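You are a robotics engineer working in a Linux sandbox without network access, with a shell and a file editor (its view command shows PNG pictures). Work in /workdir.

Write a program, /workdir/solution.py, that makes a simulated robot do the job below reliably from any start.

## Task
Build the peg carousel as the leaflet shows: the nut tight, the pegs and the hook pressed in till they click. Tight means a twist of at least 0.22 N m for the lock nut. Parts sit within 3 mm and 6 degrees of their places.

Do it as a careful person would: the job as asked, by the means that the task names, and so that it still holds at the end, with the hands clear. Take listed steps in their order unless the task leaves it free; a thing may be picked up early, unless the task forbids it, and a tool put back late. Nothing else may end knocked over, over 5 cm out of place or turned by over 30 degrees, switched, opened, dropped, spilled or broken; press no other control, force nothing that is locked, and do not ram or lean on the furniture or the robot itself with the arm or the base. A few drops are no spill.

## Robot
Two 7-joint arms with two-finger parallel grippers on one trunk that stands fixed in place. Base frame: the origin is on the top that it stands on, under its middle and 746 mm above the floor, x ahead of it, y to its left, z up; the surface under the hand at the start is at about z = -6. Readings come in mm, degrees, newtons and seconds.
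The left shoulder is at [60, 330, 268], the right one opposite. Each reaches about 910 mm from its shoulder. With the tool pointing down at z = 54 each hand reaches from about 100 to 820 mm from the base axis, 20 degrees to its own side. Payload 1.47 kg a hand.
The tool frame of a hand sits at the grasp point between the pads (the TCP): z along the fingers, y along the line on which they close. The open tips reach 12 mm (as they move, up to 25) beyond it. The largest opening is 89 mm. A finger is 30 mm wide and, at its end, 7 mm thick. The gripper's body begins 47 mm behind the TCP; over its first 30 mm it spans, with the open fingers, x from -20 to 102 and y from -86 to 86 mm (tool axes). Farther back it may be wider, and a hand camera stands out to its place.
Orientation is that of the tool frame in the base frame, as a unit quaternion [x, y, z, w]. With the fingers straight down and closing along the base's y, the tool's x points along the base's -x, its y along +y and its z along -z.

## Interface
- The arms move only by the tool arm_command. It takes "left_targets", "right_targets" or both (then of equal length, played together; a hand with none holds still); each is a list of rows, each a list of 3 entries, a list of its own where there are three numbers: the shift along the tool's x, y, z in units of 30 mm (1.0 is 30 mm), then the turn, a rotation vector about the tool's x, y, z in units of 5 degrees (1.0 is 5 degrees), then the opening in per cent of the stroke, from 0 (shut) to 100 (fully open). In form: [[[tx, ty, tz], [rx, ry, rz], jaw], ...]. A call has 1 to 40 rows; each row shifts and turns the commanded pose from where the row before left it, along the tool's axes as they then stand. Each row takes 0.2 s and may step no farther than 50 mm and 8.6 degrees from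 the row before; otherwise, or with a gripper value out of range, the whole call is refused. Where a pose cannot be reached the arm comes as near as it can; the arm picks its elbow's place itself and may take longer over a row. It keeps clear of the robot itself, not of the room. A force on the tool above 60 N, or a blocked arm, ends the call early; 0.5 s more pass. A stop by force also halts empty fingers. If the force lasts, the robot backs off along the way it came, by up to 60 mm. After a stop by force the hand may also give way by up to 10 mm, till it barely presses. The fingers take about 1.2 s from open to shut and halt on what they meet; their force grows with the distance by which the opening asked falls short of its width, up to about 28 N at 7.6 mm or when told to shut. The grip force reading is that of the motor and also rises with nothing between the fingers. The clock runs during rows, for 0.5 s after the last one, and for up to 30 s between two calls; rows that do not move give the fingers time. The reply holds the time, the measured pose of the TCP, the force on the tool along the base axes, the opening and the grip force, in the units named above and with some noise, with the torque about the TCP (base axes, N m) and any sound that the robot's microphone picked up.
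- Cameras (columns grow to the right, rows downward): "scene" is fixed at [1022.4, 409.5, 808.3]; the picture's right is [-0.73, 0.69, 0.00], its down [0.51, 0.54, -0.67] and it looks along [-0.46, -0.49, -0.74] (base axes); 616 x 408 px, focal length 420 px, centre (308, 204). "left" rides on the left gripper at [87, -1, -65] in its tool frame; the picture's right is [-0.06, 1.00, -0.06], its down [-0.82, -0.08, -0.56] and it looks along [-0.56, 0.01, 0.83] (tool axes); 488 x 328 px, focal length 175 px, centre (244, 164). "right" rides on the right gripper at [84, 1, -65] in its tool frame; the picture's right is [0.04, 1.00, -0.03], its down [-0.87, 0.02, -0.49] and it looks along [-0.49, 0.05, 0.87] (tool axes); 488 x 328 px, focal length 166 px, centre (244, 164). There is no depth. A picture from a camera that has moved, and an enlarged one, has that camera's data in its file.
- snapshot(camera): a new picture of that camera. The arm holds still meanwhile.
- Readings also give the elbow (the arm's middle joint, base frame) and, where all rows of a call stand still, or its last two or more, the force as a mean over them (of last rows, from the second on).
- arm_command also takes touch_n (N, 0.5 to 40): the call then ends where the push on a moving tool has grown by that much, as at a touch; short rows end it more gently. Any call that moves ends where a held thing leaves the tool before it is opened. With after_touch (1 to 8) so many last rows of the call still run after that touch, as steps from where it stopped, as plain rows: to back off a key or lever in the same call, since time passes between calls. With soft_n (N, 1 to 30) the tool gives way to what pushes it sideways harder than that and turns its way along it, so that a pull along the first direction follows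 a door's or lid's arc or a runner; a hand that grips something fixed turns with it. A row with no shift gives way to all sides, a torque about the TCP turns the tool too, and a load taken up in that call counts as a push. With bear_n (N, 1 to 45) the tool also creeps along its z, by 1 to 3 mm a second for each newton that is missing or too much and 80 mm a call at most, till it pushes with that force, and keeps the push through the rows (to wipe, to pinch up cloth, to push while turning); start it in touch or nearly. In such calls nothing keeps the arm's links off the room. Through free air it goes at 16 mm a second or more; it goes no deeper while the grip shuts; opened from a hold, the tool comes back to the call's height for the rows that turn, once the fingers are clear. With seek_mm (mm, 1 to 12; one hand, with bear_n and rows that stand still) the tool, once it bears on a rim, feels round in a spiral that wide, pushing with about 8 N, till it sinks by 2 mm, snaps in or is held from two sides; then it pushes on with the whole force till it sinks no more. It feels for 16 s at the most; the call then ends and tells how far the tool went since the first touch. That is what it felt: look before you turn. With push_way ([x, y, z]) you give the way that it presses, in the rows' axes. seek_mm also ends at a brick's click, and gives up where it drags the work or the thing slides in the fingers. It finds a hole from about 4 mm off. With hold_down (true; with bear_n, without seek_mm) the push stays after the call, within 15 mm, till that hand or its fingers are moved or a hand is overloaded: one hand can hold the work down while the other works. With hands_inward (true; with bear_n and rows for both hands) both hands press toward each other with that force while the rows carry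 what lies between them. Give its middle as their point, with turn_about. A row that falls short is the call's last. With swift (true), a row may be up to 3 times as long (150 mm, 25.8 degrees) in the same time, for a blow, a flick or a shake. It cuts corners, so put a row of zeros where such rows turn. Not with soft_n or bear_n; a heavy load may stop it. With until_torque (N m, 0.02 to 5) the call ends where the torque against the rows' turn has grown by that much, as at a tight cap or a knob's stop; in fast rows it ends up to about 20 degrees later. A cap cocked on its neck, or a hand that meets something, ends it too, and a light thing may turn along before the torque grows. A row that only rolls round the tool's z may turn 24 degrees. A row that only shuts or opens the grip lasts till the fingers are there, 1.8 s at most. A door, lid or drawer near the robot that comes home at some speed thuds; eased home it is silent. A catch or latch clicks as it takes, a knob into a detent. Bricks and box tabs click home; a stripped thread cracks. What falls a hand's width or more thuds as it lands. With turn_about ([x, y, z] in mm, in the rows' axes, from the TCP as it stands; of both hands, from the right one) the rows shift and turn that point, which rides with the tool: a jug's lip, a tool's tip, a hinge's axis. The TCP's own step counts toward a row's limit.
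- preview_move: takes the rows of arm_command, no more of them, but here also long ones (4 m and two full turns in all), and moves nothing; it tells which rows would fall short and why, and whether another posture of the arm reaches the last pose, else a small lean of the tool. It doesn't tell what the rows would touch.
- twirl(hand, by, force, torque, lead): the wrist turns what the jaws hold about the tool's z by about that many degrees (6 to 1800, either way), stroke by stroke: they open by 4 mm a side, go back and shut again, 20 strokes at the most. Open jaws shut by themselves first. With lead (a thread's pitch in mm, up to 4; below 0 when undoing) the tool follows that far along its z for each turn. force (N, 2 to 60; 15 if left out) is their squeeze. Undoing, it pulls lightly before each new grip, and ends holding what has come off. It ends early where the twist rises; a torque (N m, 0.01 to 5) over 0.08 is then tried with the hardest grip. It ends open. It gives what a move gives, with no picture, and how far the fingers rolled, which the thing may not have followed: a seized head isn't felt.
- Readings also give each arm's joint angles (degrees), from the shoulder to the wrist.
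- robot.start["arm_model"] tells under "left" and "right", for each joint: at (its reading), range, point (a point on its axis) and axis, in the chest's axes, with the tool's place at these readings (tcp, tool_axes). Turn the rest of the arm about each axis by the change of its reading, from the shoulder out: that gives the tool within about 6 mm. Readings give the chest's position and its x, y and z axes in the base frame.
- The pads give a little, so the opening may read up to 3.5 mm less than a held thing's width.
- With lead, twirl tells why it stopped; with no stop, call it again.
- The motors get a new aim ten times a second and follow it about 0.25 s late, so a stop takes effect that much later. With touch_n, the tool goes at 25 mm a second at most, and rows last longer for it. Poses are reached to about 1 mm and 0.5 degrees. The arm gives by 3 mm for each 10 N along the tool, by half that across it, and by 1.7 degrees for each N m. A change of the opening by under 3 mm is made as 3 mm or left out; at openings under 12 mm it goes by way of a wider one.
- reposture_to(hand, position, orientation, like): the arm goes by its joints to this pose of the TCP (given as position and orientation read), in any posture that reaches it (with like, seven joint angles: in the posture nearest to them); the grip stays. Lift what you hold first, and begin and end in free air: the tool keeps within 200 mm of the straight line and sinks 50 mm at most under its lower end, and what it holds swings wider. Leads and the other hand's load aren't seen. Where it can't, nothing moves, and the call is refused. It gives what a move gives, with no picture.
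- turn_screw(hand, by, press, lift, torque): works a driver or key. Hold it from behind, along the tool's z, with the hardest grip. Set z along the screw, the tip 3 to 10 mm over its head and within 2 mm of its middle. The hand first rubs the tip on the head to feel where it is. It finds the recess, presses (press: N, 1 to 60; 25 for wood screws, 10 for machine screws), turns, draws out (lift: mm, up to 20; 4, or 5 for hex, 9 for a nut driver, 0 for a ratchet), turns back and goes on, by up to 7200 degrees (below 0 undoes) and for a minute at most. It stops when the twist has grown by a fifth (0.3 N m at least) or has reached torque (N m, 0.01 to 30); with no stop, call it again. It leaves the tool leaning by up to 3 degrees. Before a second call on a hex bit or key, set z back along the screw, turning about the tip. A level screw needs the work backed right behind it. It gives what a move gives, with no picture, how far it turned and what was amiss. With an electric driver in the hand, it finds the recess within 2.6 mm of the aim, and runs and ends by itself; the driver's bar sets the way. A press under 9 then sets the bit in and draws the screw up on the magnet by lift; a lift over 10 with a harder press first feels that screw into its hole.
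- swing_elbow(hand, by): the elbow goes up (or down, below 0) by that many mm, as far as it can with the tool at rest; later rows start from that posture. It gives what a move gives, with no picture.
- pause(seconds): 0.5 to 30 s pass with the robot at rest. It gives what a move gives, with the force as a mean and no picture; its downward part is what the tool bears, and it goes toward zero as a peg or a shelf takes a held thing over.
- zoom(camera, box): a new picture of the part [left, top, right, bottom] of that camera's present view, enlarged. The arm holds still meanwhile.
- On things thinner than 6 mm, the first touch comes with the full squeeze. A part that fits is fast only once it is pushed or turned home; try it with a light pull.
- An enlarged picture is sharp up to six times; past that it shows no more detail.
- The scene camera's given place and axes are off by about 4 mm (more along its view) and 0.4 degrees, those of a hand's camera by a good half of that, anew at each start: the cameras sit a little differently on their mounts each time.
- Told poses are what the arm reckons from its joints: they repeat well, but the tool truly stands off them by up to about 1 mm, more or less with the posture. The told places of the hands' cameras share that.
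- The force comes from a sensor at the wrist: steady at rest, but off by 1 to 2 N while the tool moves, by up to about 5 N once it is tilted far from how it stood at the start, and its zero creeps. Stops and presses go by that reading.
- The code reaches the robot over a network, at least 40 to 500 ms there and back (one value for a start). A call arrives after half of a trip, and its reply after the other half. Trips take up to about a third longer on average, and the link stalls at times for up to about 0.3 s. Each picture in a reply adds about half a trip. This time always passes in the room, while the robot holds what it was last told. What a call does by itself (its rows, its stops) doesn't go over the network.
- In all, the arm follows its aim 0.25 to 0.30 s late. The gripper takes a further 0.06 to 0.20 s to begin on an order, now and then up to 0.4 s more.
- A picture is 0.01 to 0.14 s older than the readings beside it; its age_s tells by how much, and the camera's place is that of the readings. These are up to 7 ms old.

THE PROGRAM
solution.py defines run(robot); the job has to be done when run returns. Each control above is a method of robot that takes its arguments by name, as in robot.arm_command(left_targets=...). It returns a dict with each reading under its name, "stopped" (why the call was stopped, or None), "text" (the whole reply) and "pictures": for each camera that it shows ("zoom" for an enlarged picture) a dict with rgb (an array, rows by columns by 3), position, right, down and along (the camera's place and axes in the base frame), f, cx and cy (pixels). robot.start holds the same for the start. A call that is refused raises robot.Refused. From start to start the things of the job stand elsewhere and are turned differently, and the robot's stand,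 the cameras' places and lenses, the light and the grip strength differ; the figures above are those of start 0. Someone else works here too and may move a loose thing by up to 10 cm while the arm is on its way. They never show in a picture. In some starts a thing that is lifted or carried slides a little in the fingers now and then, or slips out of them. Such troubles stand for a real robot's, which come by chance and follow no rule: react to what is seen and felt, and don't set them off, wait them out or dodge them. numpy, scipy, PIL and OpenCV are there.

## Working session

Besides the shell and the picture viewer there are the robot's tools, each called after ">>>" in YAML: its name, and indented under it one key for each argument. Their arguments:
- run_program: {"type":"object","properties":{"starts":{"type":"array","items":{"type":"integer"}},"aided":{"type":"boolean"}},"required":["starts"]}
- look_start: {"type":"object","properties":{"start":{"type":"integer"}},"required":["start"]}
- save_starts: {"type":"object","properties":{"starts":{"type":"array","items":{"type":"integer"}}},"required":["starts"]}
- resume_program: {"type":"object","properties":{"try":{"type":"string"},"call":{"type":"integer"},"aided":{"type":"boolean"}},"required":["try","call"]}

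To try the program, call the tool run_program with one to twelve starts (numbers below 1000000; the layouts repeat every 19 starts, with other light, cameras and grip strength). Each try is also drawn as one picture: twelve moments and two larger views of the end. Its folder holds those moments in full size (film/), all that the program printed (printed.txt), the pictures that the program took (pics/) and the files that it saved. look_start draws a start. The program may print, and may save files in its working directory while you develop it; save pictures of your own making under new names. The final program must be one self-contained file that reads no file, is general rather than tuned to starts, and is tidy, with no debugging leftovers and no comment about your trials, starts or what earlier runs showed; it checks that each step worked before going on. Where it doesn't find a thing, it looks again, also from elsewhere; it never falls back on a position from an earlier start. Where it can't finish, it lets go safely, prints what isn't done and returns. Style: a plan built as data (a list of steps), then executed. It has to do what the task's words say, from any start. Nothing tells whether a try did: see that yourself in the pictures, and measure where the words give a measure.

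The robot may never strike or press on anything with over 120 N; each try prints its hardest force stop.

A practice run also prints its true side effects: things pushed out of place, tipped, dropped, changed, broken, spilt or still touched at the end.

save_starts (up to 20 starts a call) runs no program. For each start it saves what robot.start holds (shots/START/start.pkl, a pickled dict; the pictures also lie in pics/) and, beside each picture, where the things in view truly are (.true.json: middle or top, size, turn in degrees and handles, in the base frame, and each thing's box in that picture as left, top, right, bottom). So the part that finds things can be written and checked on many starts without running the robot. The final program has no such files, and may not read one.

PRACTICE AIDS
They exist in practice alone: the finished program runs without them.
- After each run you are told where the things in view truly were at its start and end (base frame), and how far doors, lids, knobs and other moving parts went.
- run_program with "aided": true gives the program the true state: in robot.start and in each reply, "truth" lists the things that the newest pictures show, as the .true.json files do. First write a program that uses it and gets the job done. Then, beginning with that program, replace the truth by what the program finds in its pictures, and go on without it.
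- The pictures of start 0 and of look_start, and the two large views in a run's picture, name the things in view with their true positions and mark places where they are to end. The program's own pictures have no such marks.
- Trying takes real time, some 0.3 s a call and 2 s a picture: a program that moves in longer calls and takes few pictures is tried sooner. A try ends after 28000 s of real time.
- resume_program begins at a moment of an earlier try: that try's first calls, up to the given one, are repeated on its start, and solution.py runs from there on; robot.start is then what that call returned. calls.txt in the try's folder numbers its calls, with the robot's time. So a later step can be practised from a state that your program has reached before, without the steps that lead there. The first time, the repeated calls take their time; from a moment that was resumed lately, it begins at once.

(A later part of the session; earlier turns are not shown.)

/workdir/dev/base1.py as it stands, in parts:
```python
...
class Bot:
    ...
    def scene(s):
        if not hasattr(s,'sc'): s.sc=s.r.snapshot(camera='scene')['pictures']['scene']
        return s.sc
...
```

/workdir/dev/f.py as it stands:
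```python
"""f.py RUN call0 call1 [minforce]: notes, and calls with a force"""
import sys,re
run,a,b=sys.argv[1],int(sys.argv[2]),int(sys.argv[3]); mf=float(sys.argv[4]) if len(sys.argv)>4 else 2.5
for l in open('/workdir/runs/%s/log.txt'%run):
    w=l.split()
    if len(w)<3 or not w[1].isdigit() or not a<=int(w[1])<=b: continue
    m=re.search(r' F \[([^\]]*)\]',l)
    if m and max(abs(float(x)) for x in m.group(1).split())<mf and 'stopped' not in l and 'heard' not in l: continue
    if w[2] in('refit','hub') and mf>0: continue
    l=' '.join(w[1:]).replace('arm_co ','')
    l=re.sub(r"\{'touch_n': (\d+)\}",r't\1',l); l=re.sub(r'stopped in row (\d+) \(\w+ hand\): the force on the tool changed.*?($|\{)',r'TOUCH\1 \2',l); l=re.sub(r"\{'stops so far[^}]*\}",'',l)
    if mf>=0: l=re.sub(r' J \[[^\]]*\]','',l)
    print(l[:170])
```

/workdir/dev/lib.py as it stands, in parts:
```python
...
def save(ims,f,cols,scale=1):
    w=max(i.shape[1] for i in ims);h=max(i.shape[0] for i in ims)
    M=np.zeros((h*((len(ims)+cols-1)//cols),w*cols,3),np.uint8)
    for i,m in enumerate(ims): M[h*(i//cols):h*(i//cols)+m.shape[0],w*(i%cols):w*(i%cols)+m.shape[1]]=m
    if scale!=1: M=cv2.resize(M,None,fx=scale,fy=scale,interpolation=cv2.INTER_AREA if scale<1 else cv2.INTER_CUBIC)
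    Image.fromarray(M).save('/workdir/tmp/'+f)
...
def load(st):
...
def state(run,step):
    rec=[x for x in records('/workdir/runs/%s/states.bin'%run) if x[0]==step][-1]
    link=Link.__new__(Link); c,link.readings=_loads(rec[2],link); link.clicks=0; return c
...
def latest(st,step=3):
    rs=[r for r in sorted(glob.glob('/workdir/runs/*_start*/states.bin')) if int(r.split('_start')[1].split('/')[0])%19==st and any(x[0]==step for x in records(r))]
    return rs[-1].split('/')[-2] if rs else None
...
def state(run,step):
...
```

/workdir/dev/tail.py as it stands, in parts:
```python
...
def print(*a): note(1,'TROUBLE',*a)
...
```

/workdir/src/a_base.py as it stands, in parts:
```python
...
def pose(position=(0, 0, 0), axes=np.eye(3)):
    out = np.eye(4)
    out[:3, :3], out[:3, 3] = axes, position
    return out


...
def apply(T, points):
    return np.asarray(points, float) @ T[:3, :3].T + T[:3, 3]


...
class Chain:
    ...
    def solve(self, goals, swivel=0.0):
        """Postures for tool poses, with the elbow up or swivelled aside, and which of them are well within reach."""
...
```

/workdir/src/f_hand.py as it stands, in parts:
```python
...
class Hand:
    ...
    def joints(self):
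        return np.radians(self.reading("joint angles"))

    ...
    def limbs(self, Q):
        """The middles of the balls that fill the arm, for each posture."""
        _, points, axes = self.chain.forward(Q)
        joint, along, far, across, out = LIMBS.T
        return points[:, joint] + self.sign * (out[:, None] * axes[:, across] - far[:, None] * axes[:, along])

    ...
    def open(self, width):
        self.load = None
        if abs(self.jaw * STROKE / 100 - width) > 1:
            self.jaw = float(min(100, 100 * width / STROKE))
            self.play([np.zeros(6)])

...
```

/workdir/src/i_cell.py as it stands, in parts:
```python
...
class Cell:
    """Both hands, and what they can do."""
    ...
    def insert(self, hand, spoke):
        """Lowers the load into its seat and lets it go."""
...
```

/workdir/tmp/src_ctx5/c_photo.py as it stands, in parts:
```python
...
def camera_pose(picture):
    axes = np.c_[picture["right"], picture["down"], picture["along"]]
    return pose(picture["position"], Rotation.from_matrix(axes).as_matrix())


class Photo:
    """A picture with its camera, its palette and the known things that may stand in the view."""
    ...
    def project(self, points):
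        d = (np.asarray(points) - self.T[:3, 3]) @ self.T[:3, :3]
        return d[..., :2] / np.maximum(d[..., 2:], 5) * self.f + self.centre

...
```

View /workdir/runs/020_start46/film.png

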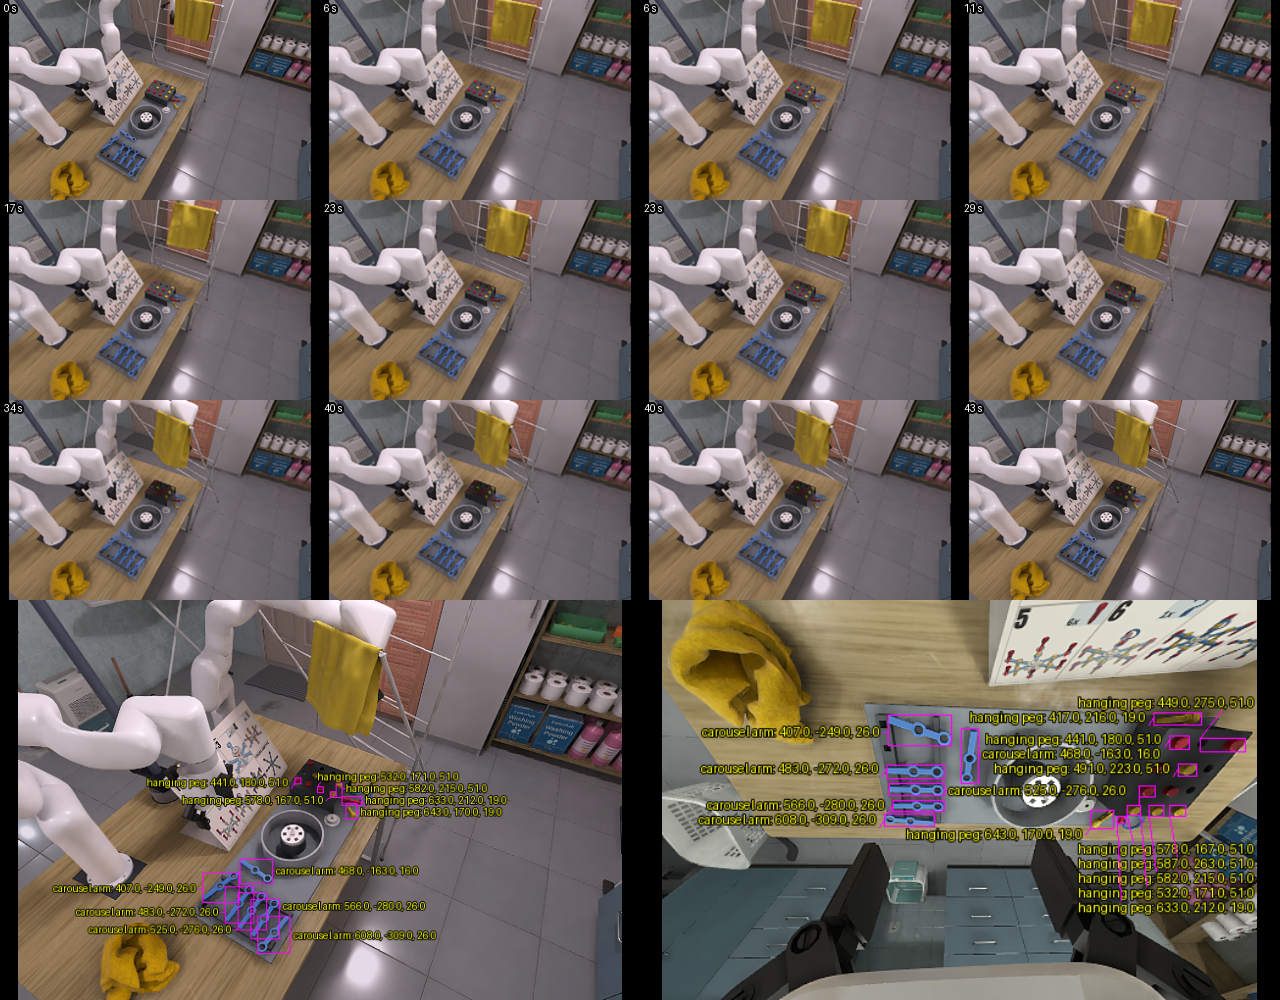

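```bash
cd /workdir; export OMP_NUM_THREADS=1 OPENBLAS_NUM_THREADS=1; head -3 runs/020_start46/calls.txt | cut -c1-400; sed -n 3,4p runs/020_start46/calls.txt | cut -c1-500; python - <<'E'
import sys; sys.path.insert(0,'/workdir/dev')
from lib import *
c=state('020_start46',0)
for h in c.hands: print(h.pose[:3,3],np.degrees(h.joints))
for s in range(39):
    S=pickle.load(open('shots/%d/start.pkl'%s,'rb')); print(s,np.int32(S['left_position']),np.int32(S['left_joint angles']),np.int32(S['right_position']),np.int32(S['right_joint angles'])) if s<19 or s==27 else None
E
grep leant runs/020_start51/log.txt | cut -c100-260; grep leant runs/020_start40/log.txt | cut -c60-330 | head -3
```

```text
1 0.2 s zoom
2 0.7 s zoom
3 3.5 s reposture_to
3 3.5 s reposture_to
4 3.8 s zoom
[418.5 701.1 344.9] [-54.6   7.7   9.4  88.5  -1.3  83.8 134.9]
[ 422.2 -189.4  314.1] [  65.6  -22.9  -36.8  120.4  -13.7   78.6 -146.1]
0 [341 192 361] [  51  -33  -17  123   -9   88 -143] [ 359 -154  332] [  61  -28  -23  124  -11   82 -138]
1 [356 161 347] [  59  -29  -22  122  -10   85 -139] [ 433 -329  357] [  90  -54  -52  112  -41  104 -139]
2 [475 426 315] [-74 -18  53 112  14  78 154] [461 -36 346] [  27    3    8   92    0   83 -143]
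3 [424 185 306] [  29  -17   -6  121   -2   75 -156] [ 351 -172  379] [  60  -30  -22  117  -11   90 -139]
4 [422 189 294] [  28  -17   -6  123   -2   73 -156] [ 364 -143  319] [  58  -26  -21  124   -9   79 -139]
5 [364 142 343] [  34  -23   -2  120   -1   82 -147] [ 355 -164  348] [  61  -30  -23  122  -11   85 -138]
6 [381  90 345] [  48  -15   -9  113   -2   81 -140] [ 389 -251  323] [  63  -36  -36  126  -20   84 -145]
7 [303 246 397] [  63  -46  -23  122  -17  101 -136] [510  -2 318] [  20   16   18   81   -5   82 -140]
8 [361 150 378] [  48  -24  -13  115   -5   88 -143] [ 368 -131  330] [  56  -23  -19  121   -7   80 -140]
9 [418 196 291] [  71  -26  -42  124  -18   76 -143] [ 434 -156  297] [  66  -16  -36  118   -9   74 -146]
10 [498 252 315] [ 104  -40  -69  107  -38   90 -139] [382 -87 324] [  47  -15   -8  116   -2   78 -140]
11 [387  57 330] [  37  -10    2  111    0   79 -140] [ 375 -270  318] [  61  -41  -36  129  -22   86 -145]
12 [368 133 323] [  66  -25  -27  122  -11   80 -136] [ 364 -142  343] [  57  -25  -19  120   -8   83 -140]
13 [315 231 397] [  63  -43  -24  120  -16   99 -137] [383 -84 362] [  44  -13   -6  109   -1   84 -141]
14 [477 445 358] [-72 -14  49 104  10  84 155] [390  30 299] [  43    1    3  103    0   75 -132]
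15 [412 338 375] [-61 -35  41 114  22  93 155] [384 -77 307] [  41  -13   -3  117    0   75 -141]
16 [375 112 388] [  51  -17  -13  108   -4   89 -141] [ 353 -169  380] [  61  -29  -22  117  -11   90 -139]
17 [347 181 378] [  66  -33  -26  118  -14   92 -136] [ 363 -146  334] [  58  -26  -21  122   -9   82 -139]
18 [362 148 385] [  48  -23  -12  113   -5   89 -143] [ 369 -129  353] [  56  -22  -18  117   -7   84 -140]
27 [427 178 303] [  73  -22  -42  120  -15   77 -143] [ 354 -165  367] [  61  -29  -23  119  -11   88 -139]
, 89, 36, 102, 52]  {'the left forearm leant on something, up to 8 N': ''}
] F [0.10 0.40 -1.50] Tz -0.03 w 0.00 J [-26, 63, 89, 85, -63, 91, 30] stopped in row 1 (left hand): the arm was blocked (upper arm on something outside); the commanded pose is now  {'the left upper arm leant on something, up to 57 N': '', 'hardest press of base, trunk o
2] F [-0.60 -0.40 -0.40] Tz -0.03 w 0.00 J [-26, 63, 89, 85, -63, 91, 29]  {'the left upper arm leant on something, up to 19 N': '', 'hardest press of base, trunk or arm so far': '55 N', 'stops so far': 1}
.6] F [0.30 0.40 -0.30] Tz -0.05 w 0.00 J [43, 46, 16, 66, -11, 69, -1]  {'the left upper arm leant on something, up to 18 N': '', 'hardest press of base, trunk or arm so far': '55 N', 'stops so far': 1}
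```

```bash
cd /workdir; ls runs/020_start46/film | head -3; python - <<'E'
from PIL import Image
import glob
d='runs/020_start46/'
ims=[Image.open(f).convert('RGB') for f in (d+'pics/000_scene.png',d+'pics/000_left.png',sorted(glob.glob(d+'film/*'))[0],d+'pics/000_right.png')]
M=Image.new('RGB',(1500,1000))
for i,m in enumerate(ims): M.paste(m.resize((750,500),Image.LANCZOS),(750*(i%2),500*(i//2)))
M.save('tmp/a.png')
E
cat runs/020_start46/pics/000_scene.json
```

```text
00_0s.png
01_6s.png
02_6s.png
{"position": [843.7, -565.0, 933.5], "right": [0.9178, 0.397, 0.0], "down": [0.298, -0.6888, -0.6609], "along": [-0.2624, 0.6066, -0.7505], "f": 354.1, "cx": 308.0, "cy": 204.0, "age_s": 0.044}
```

View /workdir/tmp/a.png

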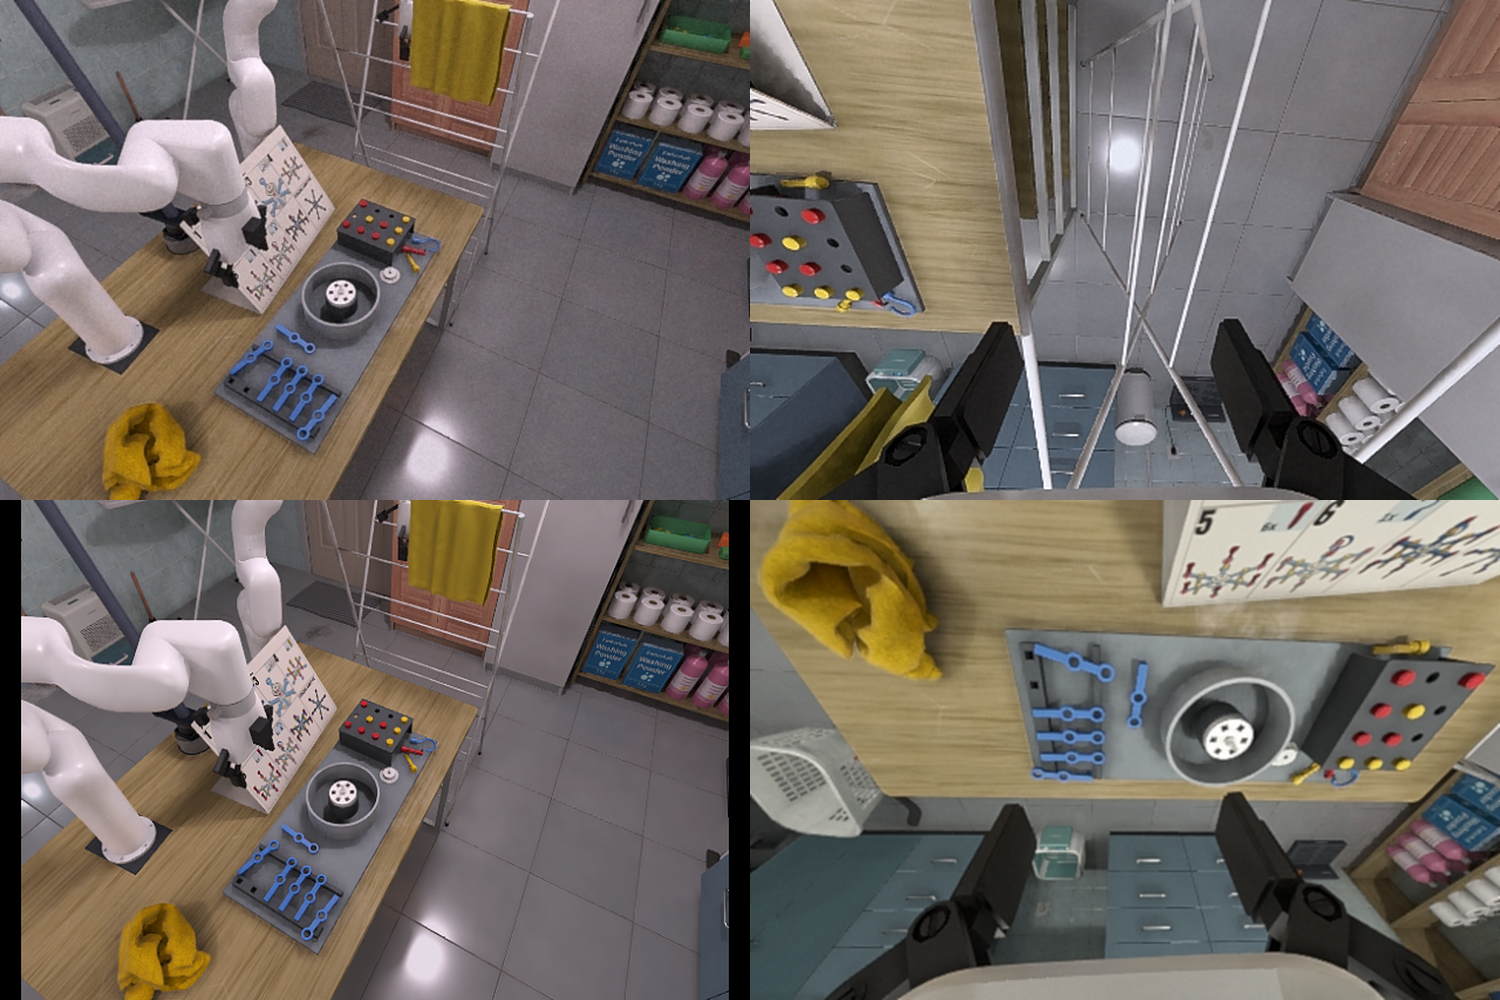

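>>> save_starts:
  starts: [1015,1034,1053,1072,1091,1110,1009,1028,1047,1021,1040,1059,1022,1041,1060,1014,1033,1020,1039,1017]

```text
shots/1015: start.pkl, pics/000_scene.true.json, pics/000_right.true.json, pics/000_left.true.json
shots/1034: start.pkl, pics/000_scene.true.json, pics/000_right.true.json, pics/000_left.true.json
shots/1053: start.pkl, pics/000_scene.true.json, pics/000_right.true.json, pics/000_left.true.json
shots/1072: start.pkl, pics/000_scene.true.json, pics/000_right.true.json, pics/000_left.true.json
shots/1091: start.pkl, pics/000_scene.true.json, pics/000_right.true.json, pics/000_left.true.json
shots/1110: start.pkl, pics/000_scene.true.json, pics/000_right.true.json, pics/000_left.true.json
shots/1009: start.pkl, pics/000_scene.true.json, pics/000_right.true.json, pics/000_left.true.json
shots/1028: start.pkl, pics/000_scene.true.json, pics/000_right.true.json, pics/000_left.true.json
shots/1047: start.pkl, pics/000_scene.true.json, pics/000_right.true.json, pics/000_left.true.json
shots/1021: start.pkl, pics/000_scene.true.json, pics/000_right.true.json, pics/000_left.true.json
shots/1040: start.pkl, pics/000_scene.true.json, pics/000_right.true.json, pics/000_left.true.json
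shots/1059: start.pkl, pics/000_scene.true.json, pics/000_right.true.json, pics/000_left.true.json
shots/1022: start.pkl, pics/000_scene.true.json, pics/000_right.true.json, pics/000_left.true.json
shots/1041: start.pkl, pics/000_scene.true.json, pics/000_right.true.json, pics/000_left.true.json
shots/1060: start.pkl, pics/000_scene.true.json, pics/000_right.true.json, pics/000_left.true.json
shots/1014: start.pkl, pics/000_scene.true.json, pics/000_right.true.json, pics/000_left.true.json
shots/1033: start.pkl, pics/000_scene.true.json, pics/000_right.true.json, pics/000_left.true.json
shots/1020: start.pkl, pics/000_scene.true.json, pics/000_right.true.json, pics/000_left.true.json
shots/1039: start.pkl, pics/000_scene.true.json, pics/000_right.true.json, pics/000_left.true.json
shots/1017: start.pkl, pics/000_scene.true.json, pics/000_right.true.json, pics/000_left.true.json
```

>>> save_starts:
  starts: [2000,2001,2002,2003,2004,2005,2006,2007,2008,2009,2010,2011,2012,2013,2014,2015,2016,2017,2018,2019]

```text
shots/2000: start.pkl, pics/000_scene.true.json, pics/000_right.true.json, pics/000_left.true.json
shots/2001: start.pkl, pics/000_scene.true.json, pics/000_right.true.json, pics/000_left.true.json
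shots/2002: start.pkl, pics/000_scene.true.json, pics/000_right.true.json, pics/000_left.true.json
shots/2003: start.pkl, pics/000_scene.true.json, pics/000_right.true.json, pics/000_left.true.json
shots/2004: start.pkl, pics/000_scene.true.json, pics/000_right.true.json, pics/000_left.true.json
shots/2005: start.pkl, pics/000_scene.true.json, pics/000_right.true.json, pics/000_left.true.json
shots/2006: start.pkl, pics/000_scene.true.json, pics/000_right.true.json, pics/000_left.true.json
shots/2007: start.pkl, pics/000_scene.true.json, pics/000_right.true.json, pics/000_left.true.json
shots/2008: start.pkl, pics/000_scene.true.json, pics/000_right.true.json, pics/000_left.true.json
shots/2009: start.pkl, pics/000_scene.true.json, pics/000_right.true.json, pics/000_left.true.json
shots/2010: start.pkl, pics/000_scene.true.json, pics/000_right.true.json, pics/000_left.true.json
shots/2011: start.pkl, pics/000_scene.true.json, pics/000_right.true.json, pics/000_left.true.json
shots/2012: start.pkl, pics/000_scene.true.json, pics/000_right.true.json, pics/000_left.true.json
shots/2013: start.pkl, pics/000_scene.true.json, pics/000_right.true.json, pics/000_left.true.json
shots/2014: start.pkl, pics/000_scene.true.json, pics/000_right.true.json, pics/000_left.true.json
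shots/2015: start.pkl, pics/000_scene.true.json, pics/000_right.true.json, pics/000_left.true.json
shots/2016: start.pkl, pics/000_scene.true.json, pics/000_right.true.json, pics/000_left.true.json
shots/2017: start.pkl, pics/000_scene.true.json, pics/000_right.true.json, pics/000_left.true.json
shots/2018: start.pkl, pics/000_scene.true.json, pics/000_right.true.json, pics/000_left.true.json
shots/2019: start.pkl, pics/000_scene.true.json, pics/000_right.true.json, pics/000_left.true.json
```

>>> save_starts:
  starts: [2020,2021,2022,2023,2024,2025,2026,2027,2028,2029,2030,2031,2032,2033,2034,2035,2036,2037,2038,2039]

```text
shots/2020: start.pkl, pics/000_scene.true.json, pics/000_right.true.json, pics/000_left.true.json
shots/2021: start.pkl, pics/000_scene.true.json, pics/000_right.true.json, pics/000_left.true.json
shots/2022: start.pkl, pics/000_scene.true.json, pics/000_right.true.json, pics/000_left.true.json
shots/2023: start.pkl, pics/000_scene.true.json, pics/000_right.true.json, pics/000_left.true.json
shots/2024: start.pkl, pics/000_scene.true.json, pics/000_right.true.json, pics/000_left.true.json
shots/2025: start.pkl, pics/000_scene.true.json, pics/000_right.true.json, pics/000_left.true.json
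shots/2026: start.pkl, pics/000_scene.true.json, pics/000_right.true.json, pics/000_left.true.json
shots/2027: start.pkl, pics/000_scene.true.json, pics/000_right.true.json, pics/000_left.true.json
shots/2028: start.pkl, pics/000_scene.true.json, pics/000_right.true.json, pics/000_left.true.json
shots/2029: start.pkl, pics/000_scene.true.json, pics/000_right.true.json, pics/000_left.true.json
shots/2030: start.pkl, pics/000_scene.true.json, pics/000_right.true.json, pics/000_left.true.json
shots/2031: start.pkl, pics/000_scene.true.json, pics/000_right.true.json, pics/000_left.true.json
shots/2032: start.pkl, pics/000_scene.true.json, pics/000_right.true.json, pics/000_left.true.json
shots/2033: start.pkl, pics/000_scene.true.json, pics/000_right.true.json, pics/000_left.true.json
shots/2034: start.pkl, pics/000_scene.true.json, pics/000_right.true.json, pics/000_left.true.json
shots/2035: start.pkl, pics/000_scene.true.json, pics/000_right.true.json, pics/000_left.true.json
shots/2036: start.pkl, pics/000_scene.true.json, pics/000_right.true.json, pics/000_left.true.json
shots/2037: start.pkl, pics/000_scene.true.json, pics/000_right.true.json, pics/000_left.true.json
shots/2038: start.pkl, pics/000_scene.true.json, pics/000_right.true.json, pics/000_left.true.json
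shots/2039: start.pkl, pics/000_scene.true.json, pics/000_right.true.json, pics/000_left.true.json
```

```bash
cd /workdir; export OMP_NUM_THREADS=1 OPENBLAS_NUM_THREADS=1; cat > tmp/s1.py <<'E'
import sys; sys.path.insert(0,'/workdir/dev')
from lib import *
Bs={k:state(latest(k),3).scene.board for k in range(19)}
for s in sorted(int(x) for x in os.listdir('shots')):
    class R: start=pickle.load(open('shots/%d/start.pkl'%s,'rb'))
    S=R.start; c=Cell(R); B=Bs[s%19]
    X=[apply(inv(B),h.limbs(h.joints[None])[0])[:,0] for h in c.hands]
    if X[0].max()>600 or X[1].min()<-680 or S['left_position'][1]>400 or S['right_position'][1]<-400: print(s,s%19,np.int32(S['left_position']),np.int32(S['left_joint angles'])[:4],np.int32(S['right_position']),np.int32(S['right_joint angles'])[:4],int(X[0].max()),X[0].argmax(),int(X[1].min()))
E
python tmp/s1.py
```

```text
2 2 [475 426 315] [-74 -18  53 112] [461 -36 346] [27  3  8 92] 258 16 -565
14 14 [477 445 358] [-72 -14  49 104] [390  30 299] [ 43   1   3 103] 316 14 -369
21 2 [433 470 309] [-36 -15  13 119] [462  19 297] [32 10  9 92] 292 16 -554
33 14 [414 496 351] [-55 -18  25 113] [502  15 321] [25 17 15 80] 371 14 -365
1009 2 [431 487 329] [-57 -17  29 115] [461  32 319] [36 12  6 86] 308 16 -550
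1014 7 [396 417 366] [-39 -26  18 118] [389 -40 325] [ 36  -7   4 109] 349 14 -390
1021 14 [360 417 351] [-52 -36  24 125] [460 -45 349] [27  2  8 93] 307 14 -386
1028 2 [469 450 328] [-48 -11  28 111] [462  24 301] [33 11  9 90] 280 16 -552
1040 14 [395 411 314] [-39 -28  20 127] [319 -26 369] [ 43 -15   4 109] 304 14 -412
1047 2 [421 495 370] [-58 -17  27 109] [462 -30 394] [23  6 14 81] 313 16 -562
1060 15 [487 408 332] [-66 -13  49 108] [379 -95 295] [ 48 -16 -10 122] 367 8 -346
1072 8 [264 541 321] [-46 -36   0 133] [ 362 -148  347] [ 61 -26 -23 120] 544 16 -469
2002 7 [477 426 307] [-48 -11  31 114] [462 -14 342] [27  6 11 90] 353 14 -362
2009 14 [427 437 360] [-59 -22  33 113] [462 -14 378] [28  8 11 82] 316 14 -374
2013 18 [355 599 395] [-43 -13   0 103] [ 359 -156  357] [ 61 -28 -23 119] 649 16 -410
2016 2 [415 439 317] [-52 -24  28 122] [462 -19 295] [22  5 16 99] 257 16 -563
2028 14 [395 430 384] [-59 -29  30 113] [462  11 334] [29 10 12 87] 312 14 -368
2029 15 [474 405 295] [-67 -18  49 117] [383 -77 291] [ 41 -13  -3 120] 356 14 -329
2035 2 [395 433 384] [-59 -28  30 113] [462   9 369] [32 10  9 80] 246 16 -554
```

```bash
cd /workdir; export OMP_NUM_THREADS=1 OPENBLAS_NUM_THREADS=1; cat > tmp/s2.py <<'E'
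import sys; sys.path.insert(0,'/workdir/dev')
from lib import *
Bs={k:state(latest(k),3).scene.board for k in range(19)}
out=[]
for s in sorted(int(x) for x in os.listdir('shots')):
    S=pickle.load(open('shots/%d/start.pkl'%s,'rb')); p=S['pictures']['scene']; B=Bs[s%19]
    ph=Photo(p['rgb'],p['f'],(p['cx'],p['cy']),camera_pose(p))
    top=max([z for z in range(-100,900,20) if (lambda u:((u>0)&(u<ph.size)).all())(ph.project(apply(B,(600,50,z))))],default=-999)
    out.append((top,s,ph,B))
out.sort(key=lambda x:-x[0]); print([(a,b) for a,b,_,_ in out[:8]])
ims=[]
for top,s,ph,B in out[:2]+[o for o in out if o[1] in(2013,1072)]:
    ims.append(ph.rgb)
for s in (2013,1072): ims.append(cv2.resize(pickle.load(open('shots/%d/start.pkl'%s,'rb'))['pictures']['left']['rgb'],(616,408)))
save(ims,'a.png',2)
E
python tmp/s2.py
```

```text
[(520, 2039), (460, 1014), (460, 2013), (440, 11), (440, 1072), (440, 1091), (420, 1047), (360, 7)]
```

View /workdir/tmp/a.png

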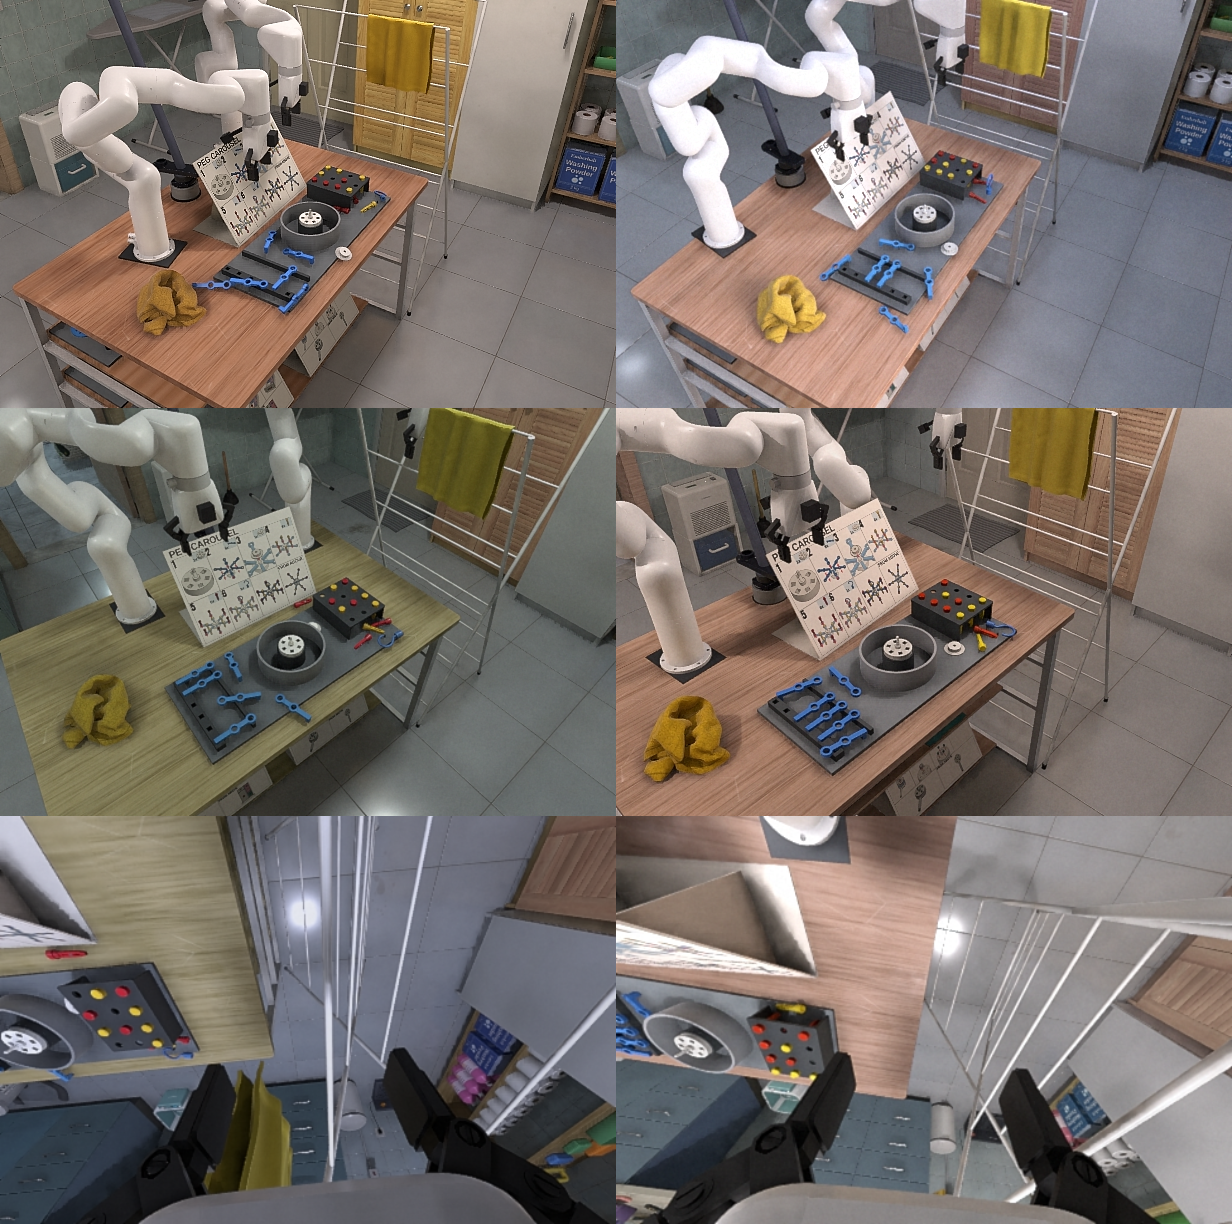

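```bash
cd /workdir; export OMP_NUM_THREADS=1 OPENBLAS_NUM_THREADS=1; cat > tmp/s3.py <<'E'
import sys,json; sys.path.insert(0,'/workdir/dev')
from lib import *
Bs={k:state(latest(k),3).scene.board for k in (2039%19,1014%19,2013%19,8)}
def ray(s,u):
    p=pickle.load(open('shots/%d/start.pkl'%s,'rb'))['pictures']['scene'] if s!=46 else json.load(open('runs/020_start46/pics/000_scene.json'))
    T=inv(Bs[s%19])@camera_pose(p); d=T[:3,:3]@[(u[0]-p['cx'])/p['f'],(u[1]-p['cy'])/p['f'],1]; return T[:3,3],d/norm(d)
def tri(obs):
    R=[ray(*o) for o in obs]; A=sum(np.eye(3)-np.outer(d,d) for o,d in R); x=np.linalg.solve(A,sum((np.eye(3)-np.outer(d,d))@o for o,d in R)); return x,[round(norm(np.cross(x-o,d))) for o,d in R]
x,e=tri([(2039,(447,28)),(1014,(450,12)),(2013,(530,29)),(1072,(497,7)),(46,(435,12))]); print('top far',x,e)
o,d=ray(2039,(337,8)); print('top near',o+d*(x[2]-o[2])/d[2],o+d*(x[0]-o[0])/d[0])
print('hinge near',tri([(2039,(322,143)),(1014,(316,122)),(2013,(379,137)),(1072,(352,152)),(46,(296,133))]))
c=state('020_start46',0); h=c.hands[0]; B=Bs[8]
print(apply(inv(B),h.pose[:3,3]),apply(inv(B),h.shoulder)); print(apply(inv(B),h.limbs(h.joints[None])[0][-8:]))
Q=np.radians([[-38, 11, 4, 81, 11, 89, 111]]); print(apply(inv(B),h.limbs(Q)[0][-8:]),apply(inv(B),(515,588.7,360)))
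E
python tmp/s3.py; grep -m2 -o "stopped (left.*" runs/020_start46/log.txt | cut -c1-400
```

```text
top far [ 592.36 -172.79  475.27] [2, 7, 4, 3, 2]
top near [623.37 264.02 475.27] [592.36 247.09 484.33]
hinge near (array([ 727.37,  365.64, -187.95]), [28, 14, 28, 12, 33])
[717.07 172.01 273.04] [315.63 496.2  196.24]
[[491.28 432.16 547.25]
 [456.2  389.82 548.46]
 [505.87 348.47 541.55]
 [551.72 310.3  535.17]
 [627.61 292.66 527.75]
 [681.1  248.13 520.31]
 [652.31 213.54 520.28]
 [717.08 172.59 538.45]]
[[480.32 388.52 547.9 ]
 [437.67 353.8  548.63]
 [478.66 303.4  546.39]
 [516.49 256.88 544.32]
 [587.06 224.42 534.77]
 [631.2  170.14 532.35]
 [597.22 142.1  541.52]
 [655.96  91.62 555.81]] [613.67  65.92 288.14]
stopped (left hand): the arm was blocked (forearm on something outside); the commanded pose is now the measure {'the left forearm leant on something, up to 79 N': '', 'hardest press of base, trunk or arm so far': '72 N', 'stops so far': 1}
stopped (left hand): the arm was blocked (forearm on something outside); the commanded pose is now the measured one
```

```bash
cd /workdir; python dev/f.py 020_start40 1190 1240 -1 | grep -v "refit\| hub \| r [0-9]" | cut -c1-125; cat runs/020_start40/printed.txt | tail -3
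```

```text
1190 l 1 t5 [525.7 222.2 117.6] F [-0.50 -0.40 -0.80] Tz -0.03 w 0.00 J [11, 9, 1, 124, 0, 45, 0]
1191 l 1 t3 [525.8 221.9 115.6] F [-0.20 -0.20 0.30] Tz -0.03 w 0.00 J [11, 10, 1, 123, 0, 46, 0] TOUCH1 
1192 l 3 {'bear_n': 14} [526.0 221.9 115.3] F [-3.50 0.00 15.6] Tz -0.04 w 0.00 J [11, 10, 1, 124, 0, 45, 0]
1198 pressed 16 [0.21 0.26 1.15] [array([-1.4, 0.4, 14.8]), array([-0.1, -0.1, 1.4])]
1199 pressed 28 [-0.09 -0.14 0.05] [array([-1.5, 0.4, 14.8]), array([-0.4, -0.3, 1.6])]
1201 l 1 t14 [521.9 223.5 134.8] F [-0.30 -0.20 -0.80] Tz -0.02 w 0.00 J [11, 7, 1, 123, 0, 48, 0]
1202 l 1 t14 [525.3 222.5 144.2] F [-0.20 -0.30 -0.50] Tz -0.03 w 0.00 J [11, 7, 1, 122, 0, 49, 0]
1202 ==== STEP 31 press in red peg 2 t 1966.60
1202 pressing [('right', 0), ('left', 0)] -3.26
1203 repost l 0 [566.9 452.7 334.6] F [-0.90 -1.80 -1.50] Tz 0.02 w 0.00 J [-28, 28, 0, 64, 30, 110, 54]
1206 repost l 0 [590.9 71.6 290.7] F [-0.30 -0.20 -0.60] Tz -0.03 w 0.00 J [25, 23, 0, 75, 0, 81, -3]
1207 l 4 [590.7 72.7 194.8] F [0.00 -0.10 -0.50] Tz -0.04 w 0.00 J [25, 24, 0, 89, 0, 65, -3]
1208 l 2 [590.8 72.4 194.5] F [-0.50 -0.30 -0.50] Tz -0.02 w 0.00 J [25, 24, 0, 89, 0, 65, -3]
1209 l 2 [590.8 72.4 194.5] F [-0.40 -0.30 -0.40] Tz -0.03 w 0.00 J [25, 24, 0, 89, 0, 65, -3]
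1210 l 2 [590.8 72.4 194.5] F [-0.10 -0.20 -0.40] Tz -0.03 w 0.00 J [25, 24, 0, 89, 0, 65, -3]
1216 l 2 t5 [592.2 73.6 198.7] F [0.10 0.40 -1.50] Tz -0.03 w 0.00 J [-26, 63, 89, 85, -63, 91, 30] stopped in row 1 (left ha
1216 TROUBLE press in red peg 2: the left hand met something on its way
1217 l 1 t14 [591.0 73.2 195.2] F [-0.60 -0.40 -0.40] Tz -0.03 w 0.00 J [-26, 63, 89, 85, -63, 91, 29] {'the left upper arm l
1221 pressing [('left', 0), ('right', 0)] -3.27
1222 repost l 0 [566.9 452.7 335.7] F [-0.90 -1.60 -1.20] Tz 0.03 w 0.00 J [-29, 28, 1, 64, 29, 110, 54] {'the left upper arm
1224 repost l 0 [458.8 204.0 145.0] F [-0.30 0.00 -0.40] Tz -0.03 w 0.00 J [11, -3, 5, 135, 0, 48, 2] {'hardest press of base
1228 l 1 t5 [458.7 203.3 117.5] F [-0.70 -0.30 -0.30] Tz -0.02 w 0.00 J [11, 0, 5, 136, 0, 43, 3] {'hardest press of base, tr
1229 l 1 t3 [459.3 203.2 115.5] F [-0.90 -0.30 1.20] Tz -0.03 w 0.00 J [11, 0, 5, 137, 0, 42, 2] TOUCH1 {'hardest press of ba
1230 l 3 {'bear_n': 14} [459.4 203.4 115.1] F [-5.10 1.40 16.9] Tz -0.04 w 0.00 J [11, 0, 5, 137, 0, 41, 2] {'hardest press o
1236 pressed 16 [-0.10 -0.67 0.16] [array([-1.9, 1. , 15.1]), array([0.2, 0.1, 0.4])]
1238 l 1 t14 [456.5 205.0 135.8] F [-0.20 -0.20 -0.60] Tz -0.03 w 0.00 J [11, -2, 5, 135, 0, 47, 2] {'hardest press of base, 
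1239 l 1 t14 [458.5 203.7 145.3] F [-0.50 -0.50 -0.60] Tz -0.04 w 0.00 J [11, -2, 5, 134, 0, 48, 2] {'hardest press of base, 
1239 ==== STEP 32 press in red peg 3 t 2025.70
1239 pressing [('left', 0), ('right', 0)] -3.32
1240 repost l 0 [567.7 453.0 335.1] F [-0.80 -1.60 -1.00] Tz 0.01 w 0.00 J [-27, 28, 0, 65, 30, 110, 54] {'hardest press of b
end 2658 s 1389 calls
```

```bash
cd /workdir; ls; wc -l src/*.py
```

```text
dev
pics
runs
shots
solution.py
src
start0
tmp
   137 src/a_base.py
   168 src/b_shapes.py
   193 src/c_photo.py
   154 src/d_parts.py
   171 src/e_find.py
   228 src/f_hand.py
    90 src/g_scene.py
   378 src/h_plan.py
   480 src/i_cell.py
    56 src/j_run.py
  2055 total
```

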